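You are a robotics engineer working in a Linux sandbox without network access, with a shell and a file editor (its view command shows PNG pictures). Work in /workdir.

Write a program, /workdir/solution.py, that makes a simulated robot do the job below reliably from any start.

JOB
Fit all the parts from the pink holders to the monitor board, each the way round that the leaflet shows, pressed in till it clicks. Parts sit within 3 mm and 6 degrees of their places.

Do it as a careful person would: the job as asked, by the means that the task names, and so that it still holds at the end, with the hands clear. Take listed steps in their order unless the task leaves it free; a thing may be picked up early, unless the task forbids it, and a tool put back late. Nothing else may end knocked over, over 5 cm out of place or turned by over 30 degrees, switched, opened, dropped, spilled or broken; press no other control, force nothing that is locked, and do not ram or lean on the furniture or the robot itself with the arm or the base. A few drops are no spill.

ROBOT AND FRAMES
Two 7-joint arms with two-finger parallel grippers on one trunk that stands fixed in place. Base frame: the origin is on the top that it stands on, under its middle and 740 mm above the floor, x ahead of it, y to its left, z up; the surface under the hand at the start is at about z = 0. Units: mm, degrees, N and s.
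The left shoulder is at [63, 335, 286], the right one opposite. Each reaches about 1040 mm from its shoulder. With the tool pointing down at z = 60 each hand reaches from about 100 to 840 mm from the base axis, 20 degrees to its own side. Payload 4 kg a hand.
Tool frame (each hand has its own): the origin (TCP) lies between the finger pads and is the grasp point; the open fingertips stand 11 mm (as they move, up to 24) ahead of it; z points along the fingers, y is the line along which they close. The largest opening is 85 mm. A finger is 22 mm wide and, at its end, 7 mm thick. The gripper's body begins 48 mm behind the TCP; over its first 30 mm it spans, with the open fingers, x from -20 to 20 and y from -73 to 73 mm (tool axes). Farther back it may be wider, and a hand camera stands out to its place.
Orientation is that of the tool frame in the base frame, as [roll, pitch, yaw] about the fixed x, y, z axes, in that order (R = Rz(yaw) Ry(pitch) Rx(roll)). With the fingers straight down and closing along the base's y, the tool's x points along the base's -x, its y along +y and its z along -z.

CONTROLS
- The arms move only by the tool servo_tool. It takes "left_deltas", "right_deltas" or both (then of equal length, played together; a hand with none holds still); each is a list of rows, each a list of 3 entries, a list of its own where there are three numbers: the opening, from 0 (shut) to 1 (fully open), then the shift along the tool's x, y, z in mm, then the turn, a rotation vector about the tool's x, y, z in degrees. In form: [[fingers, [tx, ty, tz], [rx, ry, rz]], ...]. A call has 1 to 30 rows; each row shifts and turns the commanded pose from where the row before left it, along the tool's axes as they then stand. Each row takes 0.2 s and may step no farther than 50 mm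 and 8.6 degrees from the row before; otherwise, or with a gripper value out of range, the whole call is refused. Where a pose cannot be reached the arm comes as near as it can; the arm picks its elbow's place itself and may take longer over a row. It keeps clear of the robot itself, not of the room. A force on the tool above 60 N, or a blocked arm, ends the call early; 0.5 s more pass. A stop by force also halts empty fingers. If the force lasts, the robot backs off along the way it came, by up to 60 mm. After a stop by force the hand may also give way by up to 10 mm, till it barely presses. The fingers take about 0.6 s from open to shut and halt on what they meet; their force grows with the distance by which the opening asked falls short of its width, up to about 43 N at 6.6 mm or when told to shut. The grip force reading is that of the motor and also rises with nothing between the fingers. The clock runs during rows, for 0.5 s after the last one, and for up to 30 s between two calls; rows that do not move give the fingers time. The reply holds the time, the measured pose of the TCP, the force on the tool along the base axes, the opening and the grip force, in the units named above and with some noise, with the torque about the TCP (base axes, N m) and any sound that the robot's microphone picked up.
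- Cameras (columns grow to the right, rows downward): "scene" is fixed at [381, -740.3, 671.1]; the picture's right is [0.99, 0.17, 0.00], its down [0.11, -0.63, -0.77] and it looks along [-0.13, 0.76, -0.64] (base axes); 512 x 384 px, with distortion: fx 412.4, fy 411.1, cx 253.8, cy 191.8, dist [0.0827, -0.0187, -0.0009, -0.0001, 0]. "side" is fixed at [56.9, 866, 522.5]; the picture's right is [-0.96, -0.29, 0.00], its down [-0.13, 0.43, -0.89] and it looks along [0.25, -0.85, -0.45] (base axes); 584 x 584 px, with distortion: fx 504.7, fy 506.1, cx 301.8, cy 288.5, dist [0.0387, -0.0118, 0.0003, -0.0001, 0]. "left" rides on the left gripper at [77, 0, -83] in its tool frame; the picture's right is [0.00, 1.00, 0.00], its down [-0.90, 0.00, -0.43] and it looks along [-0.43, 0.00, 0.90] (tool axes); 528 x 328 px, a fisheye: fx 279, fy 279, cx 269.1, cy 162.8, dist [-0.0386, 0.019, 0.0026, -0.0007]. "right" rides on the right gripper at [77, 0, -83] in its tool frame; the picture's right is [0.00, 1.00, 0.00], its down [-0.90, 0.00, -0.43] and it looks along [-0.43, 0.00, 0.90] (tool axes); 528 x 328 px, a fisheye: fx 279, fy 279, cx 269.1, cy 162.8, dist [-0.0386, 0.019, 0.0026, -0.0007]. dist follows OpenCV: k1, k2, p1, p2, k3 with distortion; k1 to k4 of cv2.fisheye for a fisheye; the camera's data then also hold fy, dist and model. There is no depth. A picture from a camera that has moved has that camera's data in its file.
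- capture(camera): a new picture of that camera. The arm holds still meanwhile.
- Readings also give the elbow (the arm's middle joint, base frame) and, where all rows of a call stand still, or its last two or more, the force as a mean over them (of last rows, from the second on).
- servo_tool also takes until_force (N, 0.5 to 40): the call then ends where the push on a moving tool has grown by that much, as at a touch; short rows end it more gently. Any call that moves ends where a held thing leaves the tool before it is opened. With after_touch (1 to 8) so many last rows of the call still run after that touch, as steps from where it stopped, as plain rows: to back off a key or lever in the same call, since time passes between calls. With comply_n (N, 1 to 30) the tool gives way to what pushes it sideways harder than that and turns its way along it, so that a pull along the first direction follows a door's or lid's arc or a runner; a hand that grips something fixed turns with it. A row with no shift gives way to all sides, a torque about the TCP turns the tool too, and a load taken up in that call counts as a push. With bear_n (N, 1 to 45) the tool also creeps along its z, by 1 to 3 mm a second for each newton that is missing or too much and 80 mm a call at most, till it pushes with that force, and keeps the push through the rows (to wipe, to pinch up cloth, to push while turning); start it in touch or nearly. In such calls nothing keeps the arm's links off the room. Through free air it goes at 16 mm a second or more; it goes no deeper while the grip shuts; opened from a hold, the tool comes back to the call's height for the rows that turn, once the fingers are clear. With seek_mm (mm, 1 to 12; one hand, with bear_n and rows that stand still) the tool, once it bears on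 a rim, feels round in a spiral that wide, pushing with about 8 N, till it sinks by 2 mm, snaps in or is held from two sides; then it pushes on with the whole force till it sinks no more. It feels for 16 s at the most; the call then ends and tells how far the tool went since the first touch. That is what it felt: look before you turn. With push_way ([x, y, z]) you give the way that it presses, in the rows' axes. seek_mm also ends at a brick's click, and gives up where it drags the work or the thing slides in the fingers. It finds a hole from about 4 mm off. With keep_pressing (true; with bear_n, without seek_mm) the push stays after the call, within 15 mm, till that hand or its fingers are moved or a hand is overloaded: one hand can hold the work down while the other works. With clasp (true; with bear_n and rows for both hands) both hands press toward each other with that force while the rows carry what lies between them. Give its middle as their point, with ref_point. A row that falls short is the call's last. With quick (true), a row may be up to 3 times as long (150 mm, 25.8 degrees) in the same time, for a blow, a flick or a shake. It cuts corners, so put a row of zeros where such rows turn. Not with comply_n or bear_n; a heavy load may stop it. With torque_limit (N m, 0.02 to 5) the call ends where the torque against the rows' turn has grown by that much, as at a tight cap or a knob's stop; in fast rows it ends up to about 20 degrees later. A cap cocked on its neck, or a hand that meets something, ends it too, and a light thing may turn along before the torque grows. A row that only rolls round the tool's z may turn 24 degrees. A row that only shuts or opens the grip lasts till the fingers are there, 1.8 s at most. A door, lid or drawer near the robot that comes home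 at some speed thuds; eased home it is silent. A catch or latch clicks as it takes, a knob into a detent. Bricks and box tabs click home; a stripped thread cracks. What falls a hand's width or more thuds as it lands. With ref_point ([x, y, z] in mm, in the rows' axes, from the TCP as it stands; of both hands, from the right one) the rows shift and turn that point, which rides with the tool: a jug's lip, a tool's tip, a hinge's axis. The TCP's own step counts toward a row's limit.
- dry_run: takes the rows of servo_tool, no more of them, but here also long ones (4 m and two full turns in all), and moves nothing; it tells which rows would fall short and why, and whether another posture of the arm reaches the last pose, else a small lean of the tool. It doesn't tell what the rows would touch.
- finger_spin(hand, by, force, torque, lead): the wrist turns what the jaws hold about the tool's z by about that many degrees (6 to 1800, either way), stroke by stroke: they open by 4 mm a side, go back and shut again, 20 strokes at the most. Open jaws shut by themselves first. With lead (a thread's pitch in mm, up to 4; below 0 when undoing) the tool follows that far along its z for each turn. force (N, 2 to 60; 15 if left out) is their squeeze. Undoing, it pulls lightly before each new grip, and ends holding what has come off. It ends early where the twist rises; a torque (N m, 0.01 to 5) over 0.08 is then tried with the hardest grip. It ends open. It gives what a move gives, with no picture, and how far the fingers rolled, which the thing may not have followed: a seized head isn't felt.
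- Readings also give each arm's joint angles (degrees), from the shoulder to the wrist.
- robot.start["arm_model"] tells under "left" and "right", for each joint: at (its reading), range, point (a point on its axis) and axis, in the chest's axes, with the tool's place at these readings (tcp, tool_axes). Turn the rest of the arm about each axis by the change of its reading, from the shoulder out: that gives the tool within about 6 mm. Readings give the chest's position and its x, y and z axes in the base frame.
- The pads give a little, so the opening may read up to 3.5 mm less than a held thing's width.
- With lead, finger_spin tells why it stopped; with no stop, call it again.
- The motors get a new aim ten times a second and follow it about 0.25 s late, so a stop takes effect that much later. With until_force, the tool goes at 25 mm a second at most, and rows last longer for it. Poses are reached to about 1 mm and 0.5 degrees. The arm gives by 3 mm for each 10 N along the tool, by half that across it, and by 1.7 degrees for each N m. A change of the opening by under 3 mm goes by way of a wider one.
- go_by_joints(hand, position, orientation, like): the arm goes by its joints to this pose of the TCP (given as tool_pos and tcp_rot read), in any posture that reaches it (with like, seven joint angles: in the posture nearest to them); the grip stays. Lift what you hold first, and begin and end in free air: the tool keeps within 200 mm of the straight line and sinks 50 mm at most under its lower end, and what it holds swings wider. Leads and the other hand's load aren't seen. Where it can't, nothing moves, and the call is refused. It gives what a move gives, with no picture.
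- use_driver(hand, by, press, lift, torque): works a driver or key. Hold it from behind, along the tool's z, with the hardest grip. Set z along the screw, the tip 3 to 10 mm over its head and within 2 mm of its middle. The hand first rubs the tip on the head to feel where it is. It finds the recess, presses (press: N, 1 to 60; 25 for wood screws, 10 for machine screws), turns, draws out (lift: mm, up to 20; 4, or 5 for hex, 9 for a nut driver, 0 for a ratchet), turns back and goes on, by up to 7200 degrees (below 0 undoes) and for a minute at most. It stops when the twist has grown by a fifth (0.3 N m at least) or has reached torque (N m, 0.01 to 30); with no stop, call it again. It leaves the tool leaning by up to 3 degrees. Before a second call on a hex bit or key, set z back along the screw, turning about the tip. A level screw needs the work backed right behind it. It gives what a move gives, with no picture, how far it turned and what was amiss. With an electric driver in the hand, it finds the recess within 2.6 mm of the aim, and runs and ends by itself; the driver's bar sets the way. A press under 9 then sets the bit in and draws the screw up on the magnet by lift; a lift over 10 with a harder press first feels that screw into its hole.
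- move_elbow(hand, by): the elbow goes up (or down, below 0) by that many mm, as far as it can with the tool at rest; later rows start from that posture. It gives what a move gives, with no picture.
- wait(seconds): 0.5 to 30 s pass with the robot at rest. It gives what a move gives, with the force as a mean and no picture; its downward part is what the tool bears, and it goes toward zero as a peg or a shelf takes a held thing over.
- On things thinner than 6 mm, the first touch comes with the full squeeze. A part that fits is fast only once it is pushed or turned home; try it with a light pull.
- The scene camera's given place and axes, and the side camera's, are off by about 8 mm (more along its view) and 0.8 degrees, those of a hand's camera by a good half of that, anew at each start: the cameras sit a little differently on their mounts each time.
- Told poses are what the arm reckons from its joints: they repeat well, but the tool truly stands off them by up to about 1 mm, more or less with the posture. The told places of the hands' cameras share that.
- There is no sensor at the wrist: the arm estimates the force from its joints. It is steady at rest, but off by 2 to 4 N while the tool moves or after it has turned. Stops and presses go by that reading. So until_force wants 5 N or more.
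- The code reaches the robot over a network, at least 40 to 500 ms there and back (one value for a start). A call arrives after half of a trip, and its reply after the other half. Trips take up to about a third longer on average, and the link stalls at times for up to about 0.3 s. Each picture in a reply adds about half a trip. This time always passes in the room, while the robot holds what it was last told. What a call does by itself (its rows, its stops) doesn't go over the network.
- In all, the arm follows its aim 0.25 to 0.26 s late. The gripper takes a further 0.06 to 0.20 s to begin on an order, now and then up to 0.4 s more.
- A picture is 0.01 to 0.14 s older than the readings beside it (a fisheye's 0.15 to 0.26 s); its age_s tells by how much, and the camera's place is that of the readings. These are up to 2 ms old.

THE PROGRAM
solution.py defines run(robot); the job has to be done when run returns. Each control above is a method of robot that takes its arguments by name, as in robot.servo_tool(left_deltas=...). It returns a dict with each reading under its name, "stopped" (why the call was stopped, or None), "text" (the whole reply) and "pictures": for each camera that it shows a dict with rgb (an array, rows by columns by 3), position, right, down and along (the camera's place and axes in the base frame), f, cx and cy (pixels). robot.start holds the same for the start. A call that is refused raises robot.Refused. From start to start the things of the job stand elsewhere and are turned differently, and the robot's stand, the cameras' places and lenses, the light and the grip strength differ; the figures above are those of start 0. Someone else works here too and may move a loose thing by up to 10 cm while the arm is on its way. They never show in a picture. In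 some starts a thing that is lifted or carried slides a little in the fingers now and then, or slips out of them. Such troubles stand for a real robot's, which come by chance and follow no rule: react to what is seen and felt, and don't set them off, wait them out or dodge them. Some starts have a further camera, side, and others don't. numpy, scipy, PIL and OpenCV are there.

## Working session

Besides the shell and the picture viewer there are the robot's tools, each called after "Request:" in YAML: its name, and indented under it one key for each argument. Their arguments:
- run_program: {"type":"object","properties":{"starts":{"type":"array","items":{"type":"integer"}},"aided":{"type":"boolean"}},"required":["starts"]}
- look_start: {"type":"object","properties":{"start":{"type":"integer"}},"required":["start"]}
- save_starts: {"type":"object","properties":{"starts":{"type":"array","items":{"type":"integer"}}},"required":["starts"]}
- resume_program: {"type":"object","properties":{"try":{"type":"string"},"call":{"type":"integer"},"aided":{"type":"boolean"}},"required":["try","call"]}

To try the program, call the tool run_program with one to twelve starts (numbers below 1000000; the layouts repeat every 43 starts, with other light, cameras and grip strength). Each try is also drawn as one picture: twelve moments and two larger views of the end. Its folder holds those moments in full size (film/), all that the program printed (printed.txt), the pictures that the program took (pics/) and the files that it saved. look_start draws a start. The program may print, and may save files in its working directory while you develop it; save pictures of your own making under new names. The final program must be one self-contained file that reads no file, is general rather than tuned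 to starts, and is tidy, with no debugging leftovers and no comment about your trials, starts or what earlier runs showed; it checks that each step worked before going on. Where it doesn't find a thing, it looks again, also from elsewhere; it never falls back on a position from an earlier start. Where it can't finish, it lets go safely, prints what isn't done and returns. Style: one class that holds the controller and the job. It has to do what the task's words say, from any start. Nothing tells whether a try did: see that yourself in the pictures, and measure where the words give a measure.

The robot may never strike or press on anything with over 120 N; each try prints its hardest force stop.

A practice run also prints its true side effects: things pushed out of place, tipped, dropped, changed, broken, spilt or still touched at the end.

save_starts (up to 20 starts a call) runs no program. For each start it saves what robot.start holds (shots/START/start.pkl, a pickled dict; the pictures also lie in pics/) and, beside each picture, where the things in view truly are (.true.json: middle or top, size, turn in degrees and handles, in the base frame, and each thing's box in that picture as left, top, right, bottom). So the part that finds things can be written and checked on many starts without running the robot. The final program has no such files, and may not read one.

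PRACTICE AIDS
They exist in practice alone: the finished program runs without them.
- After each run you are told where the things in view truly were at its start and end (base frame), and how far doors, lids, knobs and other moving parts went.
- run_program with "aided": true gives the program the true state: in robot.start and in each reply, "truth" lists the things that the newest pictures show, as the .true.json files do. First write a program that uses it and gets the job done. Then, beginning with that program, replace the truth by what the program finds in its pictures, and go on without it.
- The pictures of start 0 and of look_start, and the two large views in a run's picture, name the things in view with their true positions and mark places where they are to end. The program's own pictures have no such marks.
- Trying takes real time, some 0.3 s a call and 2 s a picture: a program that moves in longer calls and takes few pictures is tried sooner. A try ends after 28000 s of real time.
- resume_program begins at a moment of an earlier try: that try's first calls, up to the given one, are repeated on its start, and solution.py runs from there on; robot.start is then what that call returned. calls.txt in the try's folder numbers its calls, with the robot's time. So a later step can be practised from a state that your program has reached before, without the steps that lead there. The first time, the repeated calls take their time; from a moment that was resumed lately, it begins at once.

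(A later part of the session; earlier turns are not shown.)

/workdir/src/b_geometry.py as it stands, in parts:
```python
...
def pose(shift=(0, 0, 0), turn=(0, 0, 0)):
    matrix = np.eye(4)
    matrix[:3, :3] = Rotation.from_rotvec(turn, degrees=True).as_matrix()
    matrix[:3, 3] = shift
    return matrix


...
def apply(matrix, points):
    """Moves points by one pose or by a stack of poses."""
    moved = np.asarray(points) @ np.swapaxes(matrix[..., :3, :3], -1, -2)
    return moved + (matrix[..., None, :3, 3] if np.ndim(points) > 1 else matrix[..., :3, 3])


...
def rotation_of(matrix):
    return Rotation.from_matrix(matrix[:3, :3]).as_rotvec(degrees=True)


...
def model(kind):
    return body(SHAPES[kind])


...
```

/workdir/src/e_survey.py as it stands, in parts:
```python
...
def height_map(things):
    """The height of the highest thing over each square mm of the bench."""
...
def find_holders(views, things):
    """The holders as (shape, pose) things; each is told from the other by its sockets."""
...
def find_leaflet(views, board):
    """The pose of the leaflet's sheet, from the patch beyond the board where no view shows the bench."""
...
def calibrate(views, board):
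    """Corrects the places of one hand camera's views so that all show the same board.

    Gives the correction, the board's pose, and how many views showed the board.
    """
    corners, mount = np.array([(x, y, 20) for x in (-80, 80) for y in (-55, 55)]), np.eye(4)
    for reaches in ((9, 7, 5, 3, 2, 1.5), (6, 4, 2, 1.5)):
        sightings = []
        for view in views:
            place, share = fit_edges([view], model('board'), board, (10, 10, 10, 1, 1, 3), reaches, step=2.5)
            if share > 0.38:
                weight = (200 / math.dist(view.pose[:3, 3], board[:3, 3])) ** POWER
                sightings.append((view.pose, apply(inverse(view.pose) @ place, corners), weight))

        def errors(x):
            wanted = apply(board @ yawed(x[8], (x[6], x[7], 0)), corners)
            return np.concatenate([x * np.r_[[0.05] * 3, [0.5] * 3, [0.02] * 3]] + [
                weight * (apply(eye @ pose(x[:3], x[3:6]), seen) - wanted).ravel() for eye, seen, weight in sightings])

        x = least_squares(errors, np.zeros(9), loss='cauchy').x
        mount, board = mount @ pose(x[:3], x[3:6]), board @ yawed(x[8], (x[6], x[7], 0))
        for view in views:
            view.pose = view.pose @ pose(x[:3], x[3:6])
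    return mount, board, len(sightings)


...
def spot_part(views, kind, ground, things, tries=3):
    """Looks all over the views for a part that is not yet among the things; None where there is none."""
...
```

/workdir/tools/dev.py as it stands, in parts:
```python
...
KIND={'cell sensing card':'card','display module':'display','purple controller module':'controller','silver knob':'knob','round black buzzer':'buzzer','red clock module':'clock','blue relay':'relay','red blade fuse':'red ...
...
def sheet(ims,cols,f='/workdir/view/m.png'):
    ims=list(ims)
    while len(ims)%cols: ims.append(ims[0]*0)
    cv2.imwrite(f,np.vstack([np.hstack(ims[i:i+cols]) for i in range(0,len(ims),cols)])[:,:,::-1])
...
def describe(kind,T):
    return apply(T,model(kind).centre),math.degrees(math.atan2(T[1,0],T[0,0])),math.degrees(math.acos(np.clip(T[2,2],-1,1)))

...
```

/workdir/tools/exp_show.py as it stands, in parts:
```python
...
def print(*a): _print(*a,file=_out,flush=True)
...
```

```bash
cd /workdir; sed -i 's/weight = (200 \/ math.dist(view.pose\[:3, 3\], board\[:3, 3\])) \*\* POWER/weight = 200 \/ math.dist(view.pose[:3, 3], board[:3, 3])/' src/e_survey.py; cat > tools/t_sv.py <<'E'
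from dev import *
ORDER=['display','controller','clock','card','card','card','buzzer','relay','relay','green plug','orange plug','knob','red fuse','yellow fuse']
ims=[]
for s in map(int,sys.argv[1].split(',')):
    V,board,T=pickle.load(open(f'sv{s}.pkl','rb')); t0=time.time()
    V=[v for i,v in enumerate(V) if i%9<5]
    things=[(model('stand'),np.eye(4)),(model('bench'),board),(model('board'),board)]
    lf=find_leaflet(V,board); things.append((model('leaflet'),lf)); t1=time.time()
    tl=[t for t in T if t['name']=='monitor board leaflet'][0]
    print(s,'leaflet',apply(lf@pose(turn=(-63,0,0)),[0,96.5,0])[:2]-tl['centre'][:2],math.degrees(math.atan2(lf[1,0],lf[0,0])),tl['yaw'],'%.1fs'%(t1-t0))
    H=find_holders(V,things); things+=H
    for sh,p in H:
        t=min([t for t in T if 'holder' in t['name']],key=lambda t:math.dist(t['centre'],p[:3,3]))
        print('  holder',len(sh.solids),p[:2,3]-t['centre'][:2],rotation_of(p)[2].round(1),t['yaw'],'%.1fs'%(time.time()-t1))
    t1=time.time(); ground=height_map(things); print('  map %.2f'%(time.time()-t1))
    for kind in ORDER:
        t1=time.time(); p=spot_part(V,kind,ground,things)
        if p is None: print('  ',kind,'NONE'); continue
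        c,yaw,tilt=describe(kind,p.place); t=min([t for t in T if KIND.get(t['name'])==kind],key=lambda t:math.dist(t['centre'],c))
        print(f'   {kind:12s}',(c-t['centre']).round(1),'yaw %4.0f tilt %3.0f/%d'%((yaw-t['yaw']+180)%360-180,tilt,t['tilt']),'peak %.2f q %.2f e %.2f %.1fs'%(p.peak,p.quality,p.edges,time.time()-t1))
        things.append((model(kind),p.place))
    im=cv2.applyColorMap(np.clip(height_map(things)*4,0,255).astype(np.uint8)[::-1,::-1],cv2.COLORMAP_TURBO); ims.append(cv2.resize(im,None,fx=.6,fy=.6)[:,:,::-1])
sheet(ims,2)
E
cd tools; python3 t_sv.py 5,22,26,29
```

```text
5 leaflet [-76.69  54.9 ] -99.0 -90.0 1.7s
  holder 7 [-0.14  1.04] -90.1 -90.0 2.3s
  holder 8 [ 1.44 -1.49] -90.1 -90.0 2.3s
  map 0.32
   display      [ 2.1 -1.1  0. ] yaw   -0 tilt  48/46 peak 0.40 q 0.61 e 0.61 3.5s
   controller   [ 1.2 -0.3  0.4] yaw    1 tilt  39/38 peak 0.73 q 0.96 e 0.58 2.6s
   clock        [0.6 0.4 0.3] yaw    0 tilt  29/29 peak 0.73 q 0.90 e 0.66 2.0s
   card         [-0.4  0.4 -0.7] yaw    0 tilt   0/0 peak 0.61 q 0.88 e 0.70 2.0s
   card         [-0.5  0.4 -0.7] yaw   -1 tilt   0/0 peak 0.50 q 0.85 e 0.65 2.0s
   card         [ 0.9 -1.1 -2.7] yaw   -1 tilt   0/0 peak 0.44 q 0.82 e 0.66 2.6s
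   buzzer       [ 1.4 -1.7 -0.6] yaw  -86 tilt   0/0 peak 0.75 q 0.82 e 0.74 3.3s
   relay        [ 1.5  0.5 -0.7] yaw    1 tilt   0/0 peak 0.91 q 1.14 e 0.66 1.8s
   relay        [ 0.4 -0.4 -0.7] yaw    0 tilt   0/0 peak 0.90 q 1.20 e 0.70 1.8s
   green plug   [ 0.2 -0.2 -0.7] yaw -180 tilt   0/0 peak 0.92 q 0.88 e 0.54 2.4s
   orange plug  [ 1.3 -1.8 -0.8] yaw    2 tilt   0/0 peak 0.81 q 0.94 e 0.73 2.1s
   knob         [ 0.7 -0.4 -0.7] yaw   17 tilt   0/0 peak 0.92 q 1.05 e 0.59 2.0s
   red fuse     [ 1.6 -0.2 -0. ] yaw -180 tilt  90/88 peak 0.93 q 1.15 e 0.72 1.8s
   yellow fuse  [ 0.3 -0.9  0. ] yaw    0 tilt  90/88 peak 0.89 q 1.18 e 0.69 1.8s
22 leaflet [-73.62 -69.41] -79.50000000000001 -90.0 1.4s
  holder 8 [ 1.19 -1.1 ] -92.0 -92.0 2.2s
  holder 7 [0.1  1.16] -89.9 -90.0 2.2s
  map 0.15
   display      [-59.6 140.2  29.8] yaw  -81 tilt  90/0 peak 0.36 q 0.43 e 0.29 3.9s
   controller   [ 1.1 -0.2 -0.2] yaw   -0 tilt   0/0 peak 0.75 q 1.09 e 0.64 1.5s
   clock        [ 0.7 -0.5  0.3] yaw    1 tilt  29/29 peak 0.74 q 1.03 e 0.74 1.6s
   card         [ 0.3  1.  -0.5] yaw    1 tilt   2/0 peak 0.55 q 0.80 e 0.67 4.1s
   card         [322.1 -84.7  -5.6] yaw   91 tilt  81/0 peak 0.56 q 0.33 e 0.21 3.3s
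   card         [-0.1  1.1 -2.7] yaw   -1 tilt   0/0 peak 0.47 q 0.78 e 0.60 3.3s
   buzzer       [ 0.3 -0.4 -0.7] yaw  -25 tilt   0/0 peak 0.96 q 1.12 e 0.79 2.2s
   relay        [ 0.8 -0.4 -0.7] yaw    0 tilt   0/0 peak 0.80 q 1.15 e 0.72 1.8s
   relay        [136.7 -35.1  -5.7] yaw -143 tilt  90/0 peak 0.88 q 0.69 e 0.31 2.8s
   green plug   [-0.2  0.7  1.5] yaw -180 tilt  96/90 peak 0.92 q 1.31 e 0.65 2.3s
   orange plug NONE
   knob         [-0.   2.1 -2.7] yaw   10 tilt   0/20 peak 0.95 q 0.83 e 0.39 3.0s
   red fuse     [ 1.5  0.2 -0. ] yaw  180 tilt  90/88 peak 0.73 q 0.68 e 0.65 2.8s
   yellow fuse  [ 0.6  0.5 -0. ] yaw  179 tilt  90/88 peak 0.91 q 1.11 e 0.67 1.6s
26 leaflet [-64.69 128.9 ] -99.0 -90.0 1.4s
  holder 7 [0.51 0.08] -89.8 -90.0 2.3s
  holder 8 [-0.38  0.25] -90.4 -90.0 2.3s
  map 0.23
   display      [-0.  -0.1 -0.7] yaw    0 tilt   0/0 peak 0.49 q 1.08 e 0.77 1.7s
   controller   [-0.7 -0.3 -0.2] yaw   -0 tilt   0/0 peak 0.73 q 1.16 e 0.70 1.4s
   clock        [ 0.3 -0.3  0.3] yaw    0 tilt  29/29 peak 0.75 q 1.19 e 0.79 1.6s
   card         [ 0.5  0.3 -0.8] yaw    0 tilt   0/0 peak 0.49 q 0.95 e 0.74 2.5s
   card         [-0.3  0.6 -0.7] yaw   -1 tilt   0/0 peak 0.47 q 0.88 e 0.70 3.2s
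   card         [ 81.4  25.1 -23.3] yaw -178 tilt  84/0 peak 0.60 q 0.48 e 0.30 2.9s
   buzzer       [-0.7  0.4 -0.3] yaw   -8 tilt 168/165 peak 0.86 q 1.14 e 0.66 2.3s
   relay        [-0.   0.7 -0.7] yaw   -0 tilt   0/0 peak 0.91 q 1.19 e 0.74 1.7s
   relay        [ 0.9 -0.2 -0.7] yaw    1 tilt   0/0 peak 0.91 q 1.16 e 0.74 1.8s
   green plug   [ 0.4 -0.1 -0.7] yaw -179 tilt   0/0 peak 0.92 q 1.07 e 0.66 1.9s
   orange plug NONE
   knob         [ 0.9  0.4 -1. ] yaw   14 tilt   4/0 peak 0.98 q 1.23 e 0.72 2.1s
   red fuse     [-246.  -490.6   12.5] yaw  173 tilt 180/88 peak 0.36 q 0.41 e 0.43 2.9s
   yellow fuse  [ 0.7  0.2 -0. ] yaw -178 tilt  90/88 peak 0.92 q 1.12 e 0.69 1.6s
29 leaflet [-76.69 -54.9 ] -81.0 -90.0 1.5s
  holder 8 [ 0.21 -0.76] -89.4 -89.0 2.3s
  holder 7 [1.14 0.09] -86.1 -86.0 2.3s
  map 0.18
   display      [-260.1   79.6    7.8] yaw   44 tilt  90/0 peak 0.37 q 0.34 e 0.30 4.0s
   controller   [ 0.8 -0.4 -0.2] yaw    0 tilt   0/0 peak 0.79 q 1.15 e 0.62 1.5s
   clock        [-0.2 -0.   0.3] yaw    0 tilt  29/29 peak 0.73 q 1.21 e 0.80 1.3s
   card         [ 0.9  0.5 -0.8] yaw    0 tilt   2/0 peak 0.59 q 0.93 e 0.77 1.9s
   card         [ 0.4 -0.2 -0.7] yaw   -0 tilt   0/0 peak 0.47 q 0.86 e 0.66 1.9s
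   card         [ 0.5 -0.6 -0. ] yaw   -0 tilt   1/0 peak 0.42 q 0.83 e 0.73 3.7s
   buzzer       [ 0.2 -0.2  0.1] yaw -180 tilt  90/90 peak 0.94 q 0.81 e 0.60 2.6s
   relay        [ 0.8 -0.5 -0.4] yaw    0 tilt  90/90 peak 0.92 q 1.39 e 0.68 2.0s
   relay        [-0.  -0.1 -0.6] yaw   -0 tilt   2/0 peak 0.75 q 1.08 e 0.81 2.9s
   green plug   [-0.1  1.  -0.1] yaw  179 tilt  95/90 peak 0.95 q 1.34 e 0.72 2.3s
   orange plug NONE
   knob         [ 0.6 -0.4 -0.7] yaw  -26 tilt   0/0 peak 0.86 q 1.24 e 0.75 1.6s
   red fuse     [ 0.8 -0.1 -0. ] yaw -180 tilt  90/88 peak 0.93 q 1.02 e 0.73 1.5s
   yellow fuse  [ 0.1  0.8 -0. ] yaw   -0 tilt  90/88 peak 0.88 q 1.24 e 0.72 1.6s
```

View /workdir/view/m.png

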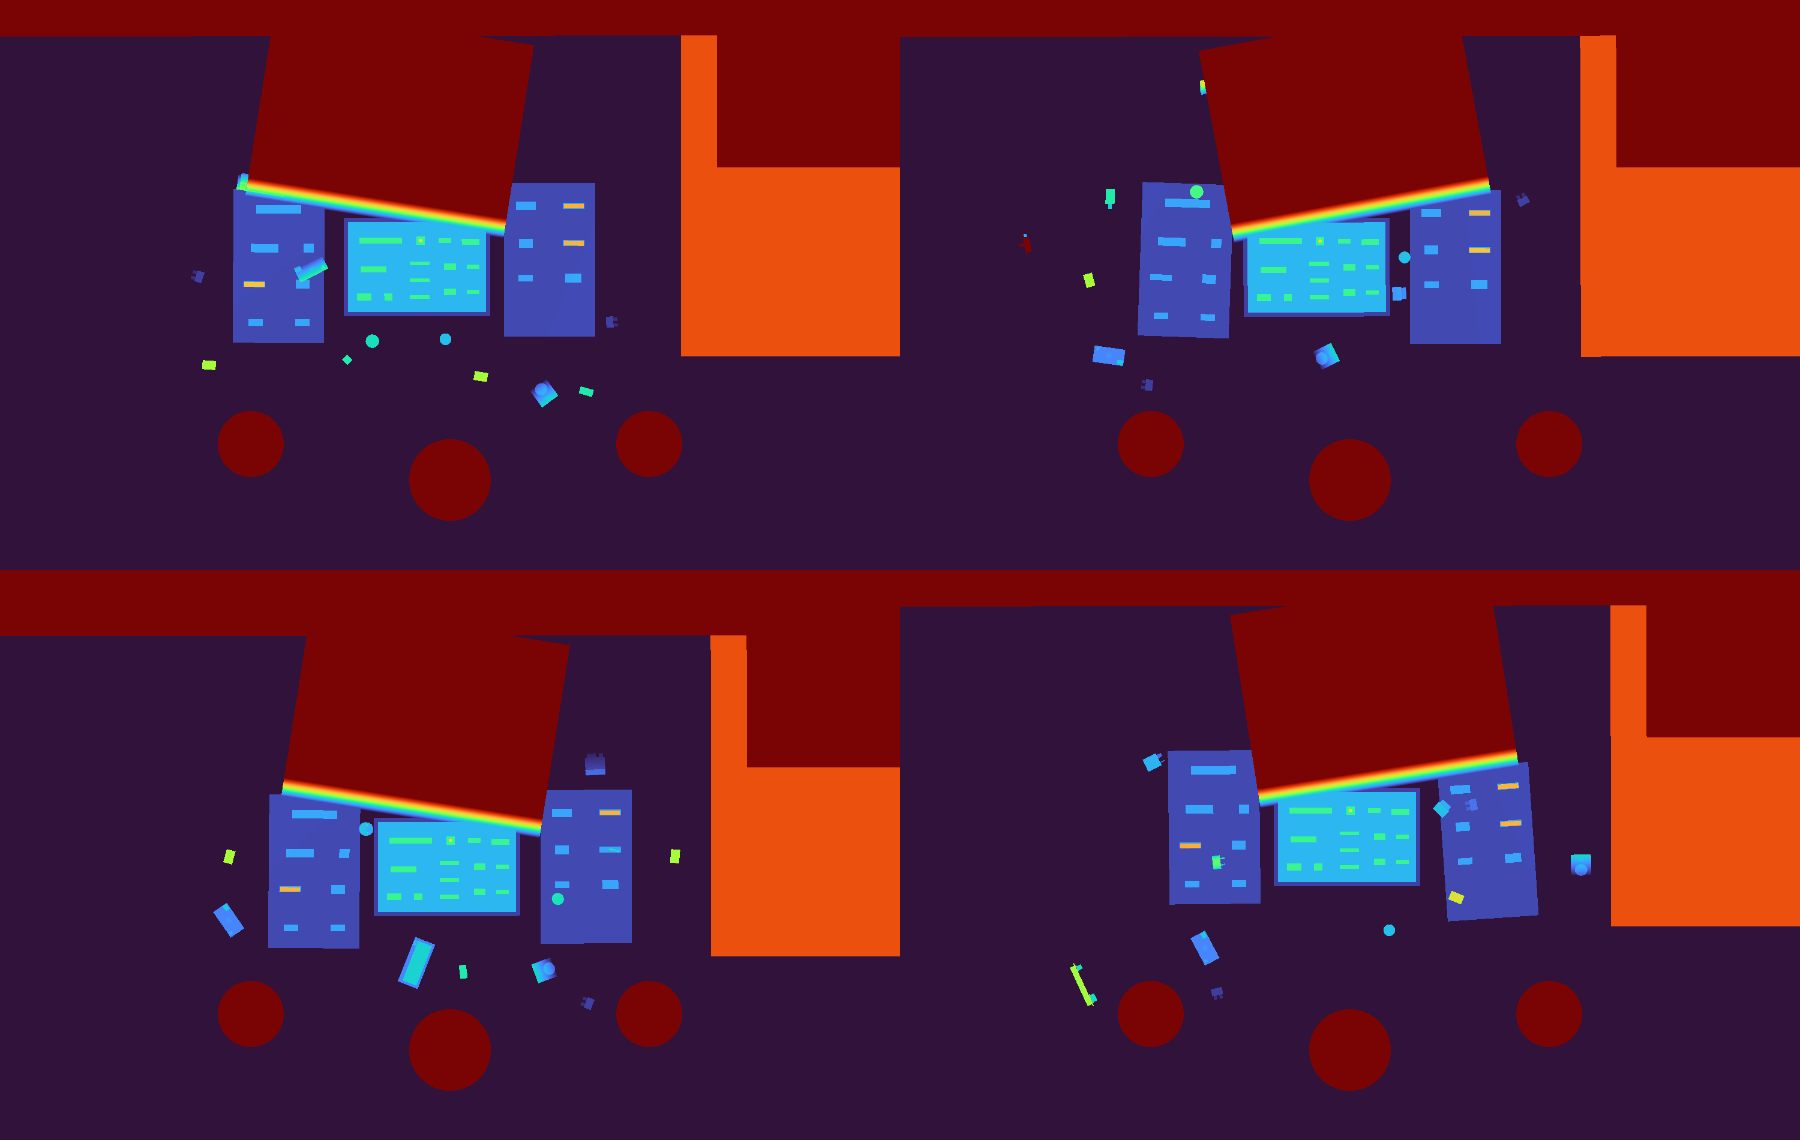

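```bash
cd /workdir; ls; ls src tools; wc -l src/*.py; cat src/a_models.py src/b_geometry.py src/c_hand.py
```

```text
__pycache__
pics
runs
shots
solution.py
src
start0
tools
view
src:
a_models.py
b_geometry.py
c_hand.py
d_vision.py
e_survey.py

tools:
ba.py
base.py
cal11.pkl
calrun.py
cals.pkl
comp.py
crops.py
dev.py
exp_show.py
fitboard.py
fits.pkl
geo.py
lst.py
mont.py
sv22.pkl
sv26.pkl
sv29.pkl
sv5.pkl
t_a.py
t_cal.py
t_pose.py
t_show.py
t_sv.py
truths.py
up.py
  115 src/a_models.py
  142 src/b_geometry.py
   27 src/c_hand.py
  325 src/d_vision.py
  182 src/e_survey.py
  791 total
"""Fits the fourteen parts to the monitor board, in the leaflet's order and the way round it shows.

The hand cameras are calibrated on the board's sockets. Each part is found by its colours, its pose is
fitted with a solid model, and one grip is planned that suits both where it lies and where it goes.
Lengths are in mm and angles in degrees; a pose is a 4 x 4 matrix.
"""
import itertools
import math
from functools import lru_cache
from types import SimpleNamespace

import cv2
import numpy as np
from scipy import ndimage
from scipy.optimize import least_squares
from scipy.spatial import ConvexHull
from scipy.spatial.transform import Rotation

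# Material: colour in full light, darkest shade as a share of it, gloss.
MATERIALS = {
    'table': ((140, 172, 190), 0.35, 0),
    'pink': ((208, 170, 184), 0.3, 0),
    'board': ((36, 66, 46), 0.3, 14),
    'grey': ((150, 160, 168), 0.15, 0),
    'white': ((216, 228, 226), 0.4, 8),
    'silver': ((205, 224, 233), 0.35, 8),
    'black': ((42, 46, 50), 0.15, 10),
    'red': ((195, 45, 42), 0.35, 18),
    'yellow': ((230, 200, 24), 0.35, 15),
    'orange': ((223, 122, 50), 0.35, 12),
    'green': ((62, 162, 86), 0.3, 12),
    'teal': ((16, 72, 54), 0.3, 15),
    'blue': ((42, 95, 210), 0.35, 15),
    'purple': ((72, 38, 120), 0.35, 15),
    'copper': ((225, 135, 80), 0.3, 25),
    'gold': ((215, 190, 95), 0.4, 25),
}
NAMES = list(MATERIALS)


def box(material, x, y, width, depth, bottom, top):
    return material, (x - width / 2, y - depth / 2, bottom), (x + width / 2, y + depth / 2, top), False


def disc(material, x, y, radius, bottom, top):
    return material, (x - radius, y - radius, bottom), (x + radius, y + radius, top), True


def headers(*pins):
    """The black pin blocks under a module, each given by its middle and its length."""
    return [solid for x, length in pins
            for solid in (box('black', x, 0, length, 5, 0, 7), box('black', x, 0, length + 3, 8, 7, 9))]


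def fuse(colour):
    return [box(colour, 0, 0, 18.5, 4, 7, 19), box('silver', -4.7, 0, 5.4, 0.8, 0, 7), box('silver', 4.7, 0, 5.4, 0.8, 0, 7)]


def plug(colour, poles):
    places = (np.arange(poles) - (poles - 1) / 2) * 5
    return ([box(colour, 0, 0, poles * 5 + 2.8, 12, 7.4, 22.3), box(colour, 0, 0, poles * 5 - 1.5, 6, 0, 7.4)]
            + [disc('silver', x, 0, 1.7, 22.3, 22.5) for x in places]
            + [box('black', x, y, 2.8, 0.1, 9.7, 13.5) for x in places for y in (-6.05, 6.05)])


# A part's origin lies between the tips of its pins; seated, its axes are the board's.
SHAPES = {
    'card': [box('white', 0, 0, 33.6, 7.6, 27.6, 36.3), box('board', 0, 0, 33, 1.6, 7.2, 27.6),
             box('red', -11.1, 0, 7.7, 7.4, 36.3, 36.5), box('gold', -6, 0, 15, 1.4, 0, 7.2),
             box('gold', 10.5, 0, 7, 1.4, 0, 7.2)],
    'display': [box('teal', 0, 0, 79.6, 35.6, 9.1, 10.7), box('black', 0, -1.4, 70.6, 24.6, 10.7, 18.6),
                box('blue', 0, -1.4, 64.2, 16.2, 18.6, 18.7), box('yellow', 30, 14.6, 9.8, 5.1, 10.7, 15.6),
                *headers((-26.5, 13), (29, 8))],
    'controller': [box('purple', 0, 0, 51.7, 27.5, 9, 10.6), box('silver', -20, 8.4, 10.5, 7.7, 10.6, 17.6),
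                   box('black', 0, 0, 8.4, 7.8, 10.6, 12), box('white', 19.7, -9, 5, 5.4, 10.6, 14.2),
                   *headers((-12.5, 13), (15, 8))],
    'knob': [disc('silver', 0, 0, 9.8, 0, 16.4), disc('black', 0, 0, 3.2, -0.1, 0)],
    'buzzer': [disc('black', 0, 0, 11.2, 7.4, 20.5), disc('white', 0, 0, 5.3, 20.5, 20.6),
               disc('black', 0, 0, 1.4, 20.6, 20.7),
               box('silver', -6.4, 0, 1.9, 1.9, 0, 7.4), box('silver', 6.4, 0, 1.9, 1.9, 0, 7.4)],
    'clock': [box('red', 0, 0, 33.5, 37.5, 9, 10.7), disc('black', 0, 7.8, 10.5, 10.7, 14.3),
              disc('silver', 0, 7.8, 9.9, 14.3, 16.2), box('black', 0, -11, 9.6, 7.4, 10.7, 12),
              *headers((-7, 10), (10, 5))],
    'relay': [box('blue', 0, 0, 22.5, 15.1, 7.6, 32.4), box('white', -8.1, 0, 4.4, 13.4, 32.4, 32.6),
              box('copper', -6.1, 0, 1.3, 6.3, 0, 7.6), box('copper', 4.9, 0, 6.2, 1.3, 0, 7.6)],
    'red fuse': fuse('red'),
    'yellow fuse': fuse('yellow'),
    'orange plug': plug('orange', 2),
    'green plug': plug('green', 4),
    'board': [box('grey', 0, 0, 244, 164, 0, 4), box('board', 0, 0, 230, 150, 14, 15.6),
              box('silver', 6, 44, 14, 14, 15.6, 24.6), disc('silver', 6, 44, 3, 24.6, 37)]
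    + [box(*socket, 15.6, 24.6) for socket in (
        ('grey', -60.3, 44, 71, 10), ('grey', 46, 44, 21.1, 8), ('grey', 89.2, 42, 29.7, 10),
        ('grey', -72.25, -4, 43, 10), ('grey', 4.25, 6, 32.4, 6.5), ('grey', 4.25, -22, 32.4, 6.5),
        ('grey', 4.25, -50, 32.4, 6.5), ('grey', 54.7, 0, 19.6, 11.1), ('grey', 54.7, -42, 19.6, 11.1),
        ('red', 93, 0, 21, 7.45), ('yellow', 93, -42, 21, 7.45), ('green', -88, -50, 23.7, 11.4),
        ('orange', -48, -50, 13.6, 11.4))],
    'wide holder': [box('pink', 0, 0, 152, 256, 0, 5)] + [box('pink', *socket, 5, 14) for socket in (
        (0, 95, 75, 14), (-24, 30, 46, 14), (50, 30, 17, 15), (-40, -30, 36, 10), (40, -30, 23, 15),
        (-38, -94, 24, 11), (40, -94, 24, 11))],
    'short holder': [box('pink', 0, 0, 152, 256, 0, 5)] + [box('pink', *socket, 5, 14) for socket in (
        (-40, 90, 33, 14), (40, 90, 36, 10), (-40, 28, 23, 15), (40, 28, 36, 10), (-40, -30, 24, 11),
        (40, -30, 27, 15))],
    # These three are room to keep out of, margins included.
    'leaflet': [box('white', 0, 146, 436, 322, -200, 7)],
    'stand': [disc('grey', 0, 0, 68, 0, 115), disc('grey', -15, 0, 50, 0, 300),
              disc('grey', 60, 332, 55, 0, 400), disc('grey', 60, -332, 55, 0, 400)],
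    'bench': [box('white', 0, 440, 2000, 110, 0, 2000), box('white', 720, 120, 560, 540, 0, 52),
              box('white', 750, 275, 500, 220, 0, 275)],
}
LEAFLET_SLOPE = 63
ROUND = 'knob', 'buzzer'
EITHER_WAY = 'buzzer', 'red fuse', 'yellow fuse', 'orange plug', 'green plug'
PIN_LENGTH = 7
SOCKET_TOPS = np.float32([14, 24.6])


# ---------------------------------------------------------------- geometry

def pose(shift=(0, 0, 0), turn=(0, 0, 0)):
    matrix = np.eye(4)
    matrix[:3, :3] = Rotation.from_rotvec(turn, degrees=True).as_matrix()
    matrix[:3, 3] = shift
    return matrix


def yawed(angle, shift=(0, 0, 0)):
    return pose(shift, (0, 0, angle))


def apply(matrix, points):
    """Moves points by one pose or by a stack of poses."""
    moved = np.asarray(points) @ np.swapaxes(matrix[..., :3, :3], -1, -2)
    return moved + (matrix[..., None, :3, 3] if np.ndim(points) > 1 else matrix[..., :3, 3])


def inverse(matrix):
    return np.linalg.inv(matrix)


def unit(vectors):
    return vectors / (np.linalg.norm(vectors, axis=-1, keepdims=True) + 1e-12)


def rotation_of(matrix):
    return Rotation.from_matrix(matrix[:3, :3]).as_rotvec(degrees=True)


def angle_between(first, second):
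    return float(np.linalg.norm(rotation_of(inverse(first) @ second)))


def sphere(count):
    """Directions spread evenly over the sphere."""
    index = np.arange(count)
    z = 1 - (2 * index + 1) / count
    return np.c_[np.sqrt(1 - z * z) * np.cos(2.39996 * index), np.sqrt(1 - z * z) * np.sin(2.39996 * index), z]


def spaced(low, high, step, least=1):
    count = max(least, round((high - low) / step))
    return low + (np.arange(count) + 0.5) * (high - low) / count


def body(solids):
    materials, low, high, rounded = zip(*solids)
    low, high = np.array(low, float), np.array(high, float)
    size = high.max(0) - low.min(0)
    return SimpleNamespace(solids=solids, material=np.array([NAMES.index(name) for name in materials]), low=low,
                           high=high, rounded=rounded, centre=low.min(0) + size / 2, size=size,
                           area=np.sort(size)[1:].prod())


@lru_cache(None)
def model(kind):
    return body(SHAPES[kind])


def cast(shape, origin, rays):
    """Distance along each ray to the shape (inf where it misses) and the face met: 3 * solid + axis."""
    rays = np.where(np.abs(rays) < 1e-7, 1e-7, rays).astype(np.float32)
    origin = np.broadcast_to(origin, rays.shape).astype(np.float32)
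    best, face = np.full(len(rays), np.inf, np.float32), np.full(len(rays), -1)
    for index, (low, high, rounded) in enumerate(zip(shape.low, shape.high, shape.rounded)):
        first, second = (np.float32(low) - origin).T / rays.T, (np.float32(high) - origin).T / rays.T
        near, far = np.minimum(first, second), np.maximum(first, second)
        if rounded:
            offset = origin[:, :2] - np.float32(low + high)[:2] / 2
            flat = (rays[:, :2] ** 2).sum(1)
            middle = -(offset * rays[:, :2]).sum(1) / flat
            inside = ((high[0] - low[0]) / 2) ** 2 - ((offset + middle[:, None] * rays[:, :2]) ** 2).sum(1)
            half = np.where(inside > 0, np.sqrt(np.abs(inside) / flat), -1)
            near[:2], far[:2] = middle - half, middle + half
        entry, leave = near.max(0), far.min(0)
        hit = (entry < leave) & (leave > 0) & (entry < best)
        best[hit], face[hit] = entry[hit], 3 * index + near[:, hit].argmax(0)
    return best, face


def shell(solids, step):
    """Points all over the faces and edges of some solids."""
    found = []
    for _, low, high, rounded in solids:
        size = np.subtract(high, low)
        grid = np.array(list(itertools.product(*[np.linspace(-1, 1, math.ceil(side / step) + 1) for side in size])))
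        grid = grid[np.abs(grid).max(1) == 1]
        if rounded:
            grid[:, :2] = unit(grid[:, :2]) * np.abs(grid[:, :2]).max(1, keepdims=True)
        found.append(low + (grid + 1) * size / 2)
    return np.vstack(found)


def skin(shape, step):
    """Points on the outer surface of a shape, with their normals, areas and materials."""
    rows = []
    for low, high, rounded, material in zip(shape.low, shape.high, shape.rounded, shape.material):
        middle, size = (low + high) / 2, high - low
        for axis, end in itertools.product((2,) if rounded else range(3), (0, 1)):
            spans = [spaced(low[k], high[k], step, 1 + (size[k] > 2)) if k != axis else [(low, high)[end][k]]
                     for k in range(3)]
            points = list(itertools.product(*spans))
            area = size.prod() / size[axis] / len(points)
            rows += [(*point, *np.eye(3)[axis] * (2 * end - 1), area, material) for point in points
                     if not rounded or math.dist(point[:2], middle[:2]) < size[0] / 2]
        if rounded:
            places = list(itertools.product(spaced(0, 2 * np.pi, 2 * step / size[0], 6), spaced(low[2], high[2], step)))
            for angle, z in places:
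                normal = np.array([math.cos(angle), math.sin(angle), 0])
                rows.append((*(middle + normal * size[0] / 2)[:2], z, *normal,
                             np.pi * size[0] * size[2] / len(places), material))
    rows = np.array(rows, np.float32)
    outside = cast(shape, rows[:, :3] + 0.02 * rows[:, 3:6], rows[:, 3:6])[0] > 0.25
    rows = rows[outside & (rows[:, 6] > 0.05 * step ** 2)]
    return SimpleNamespace(points=rows[:, :3], normals=rows[:, 3:6], area=rows[:, 6], material=rows[:, 7].astype(int))


def outline(shape, eye, step):
    """Points on the edges of a shape seen from the eye, hidden ones included, with their directions."""
    rows = []
    for low, high, rounded in zip(shape.low, shape.high, shape.rounded):
        middle, size = (low + high) / 2, high - low
        if rounded:
            facing = math.atan2(*(eye - middle)[1::-1])
            grazing = math.acos(min(1, size[0] / 2 / math.dist(eye[:2], middle[:2])))
            places = [(angle, z, False) for angle in spaced(0, 2 * np.pi, 2 * step / size[0], 6)
                      for z in (low[2], high[2])]
            places += [(facing + side, z, True) for side in (grazing, -grazing) for z in spaced(low[2], high[2], step)]
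            for angle, z, upright in places:
                c, s = math.cos(angle), math.sin(angle)
                rows.append((middle[0] + c * size[0] / 2, middle[1] + s * size[0] / 2, z,
                             *((0, 0, 1) if upright else (-s, c, 0))))
            continue
        for axis in np.flatnonzero(size > 2.5):
            spans = [spaced(low[k] + 0.8, high[k] - 0.8, step) if k == axis else (low[k], high[k]) for k in range(3)]
            rows += [(*point, *np.eye(3)[axis]) for point in itertools.product(*spans)]
    rows = np.array(rows)
    return rows[:, :3], rows[:, 3:]


# ---------------------------------------------------------------- arms and hands

SIDES = {'left': 1, 'right': -1}
LINKS = 420.8, 314.4, 309.5
JOINT_SIGNS = {'left': np.array([-1, 1, 1, 1, 1, 1, 1]), 'right': np.array([1, 1, -1, 1, -1, 1, -1])}
JOINT_LIMITS = np.array([[-175, 175], [-126, 126], [-175, 175], [2, 145], [-175, 175], [-117, 117], [-175, 175]])
FULL_OPENING = 85
CAMERA = np.array([77, 0, -83])
DOWN = pose(turn=(0, 180, 0))


def shoulder(hand):
    return np.array([60, 332 * SIDES[hand], 285.7])


def tip(opening):
    """How far the fingertips stand ahead of the TCP."""
    return math.sqrt(57.5 ** 2 - (opening / 2 - 5.7) ** 2) - 33


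def finger_solids(opening):
    half, end = opening / 2, tip(opening)
    return [box('black', 0, side * (half + inner + thick / 2), width, thick, end - back, end - front)
            for side in (-1, 1) for inner, thick, width, back, front in (
                (0, 7.5, 22, 38, 0), (7.5, 6.5, 15, 38, 5), (0, 30, 36, 58, 36), (-3, 74 - half, 40, 100, 54))]
```

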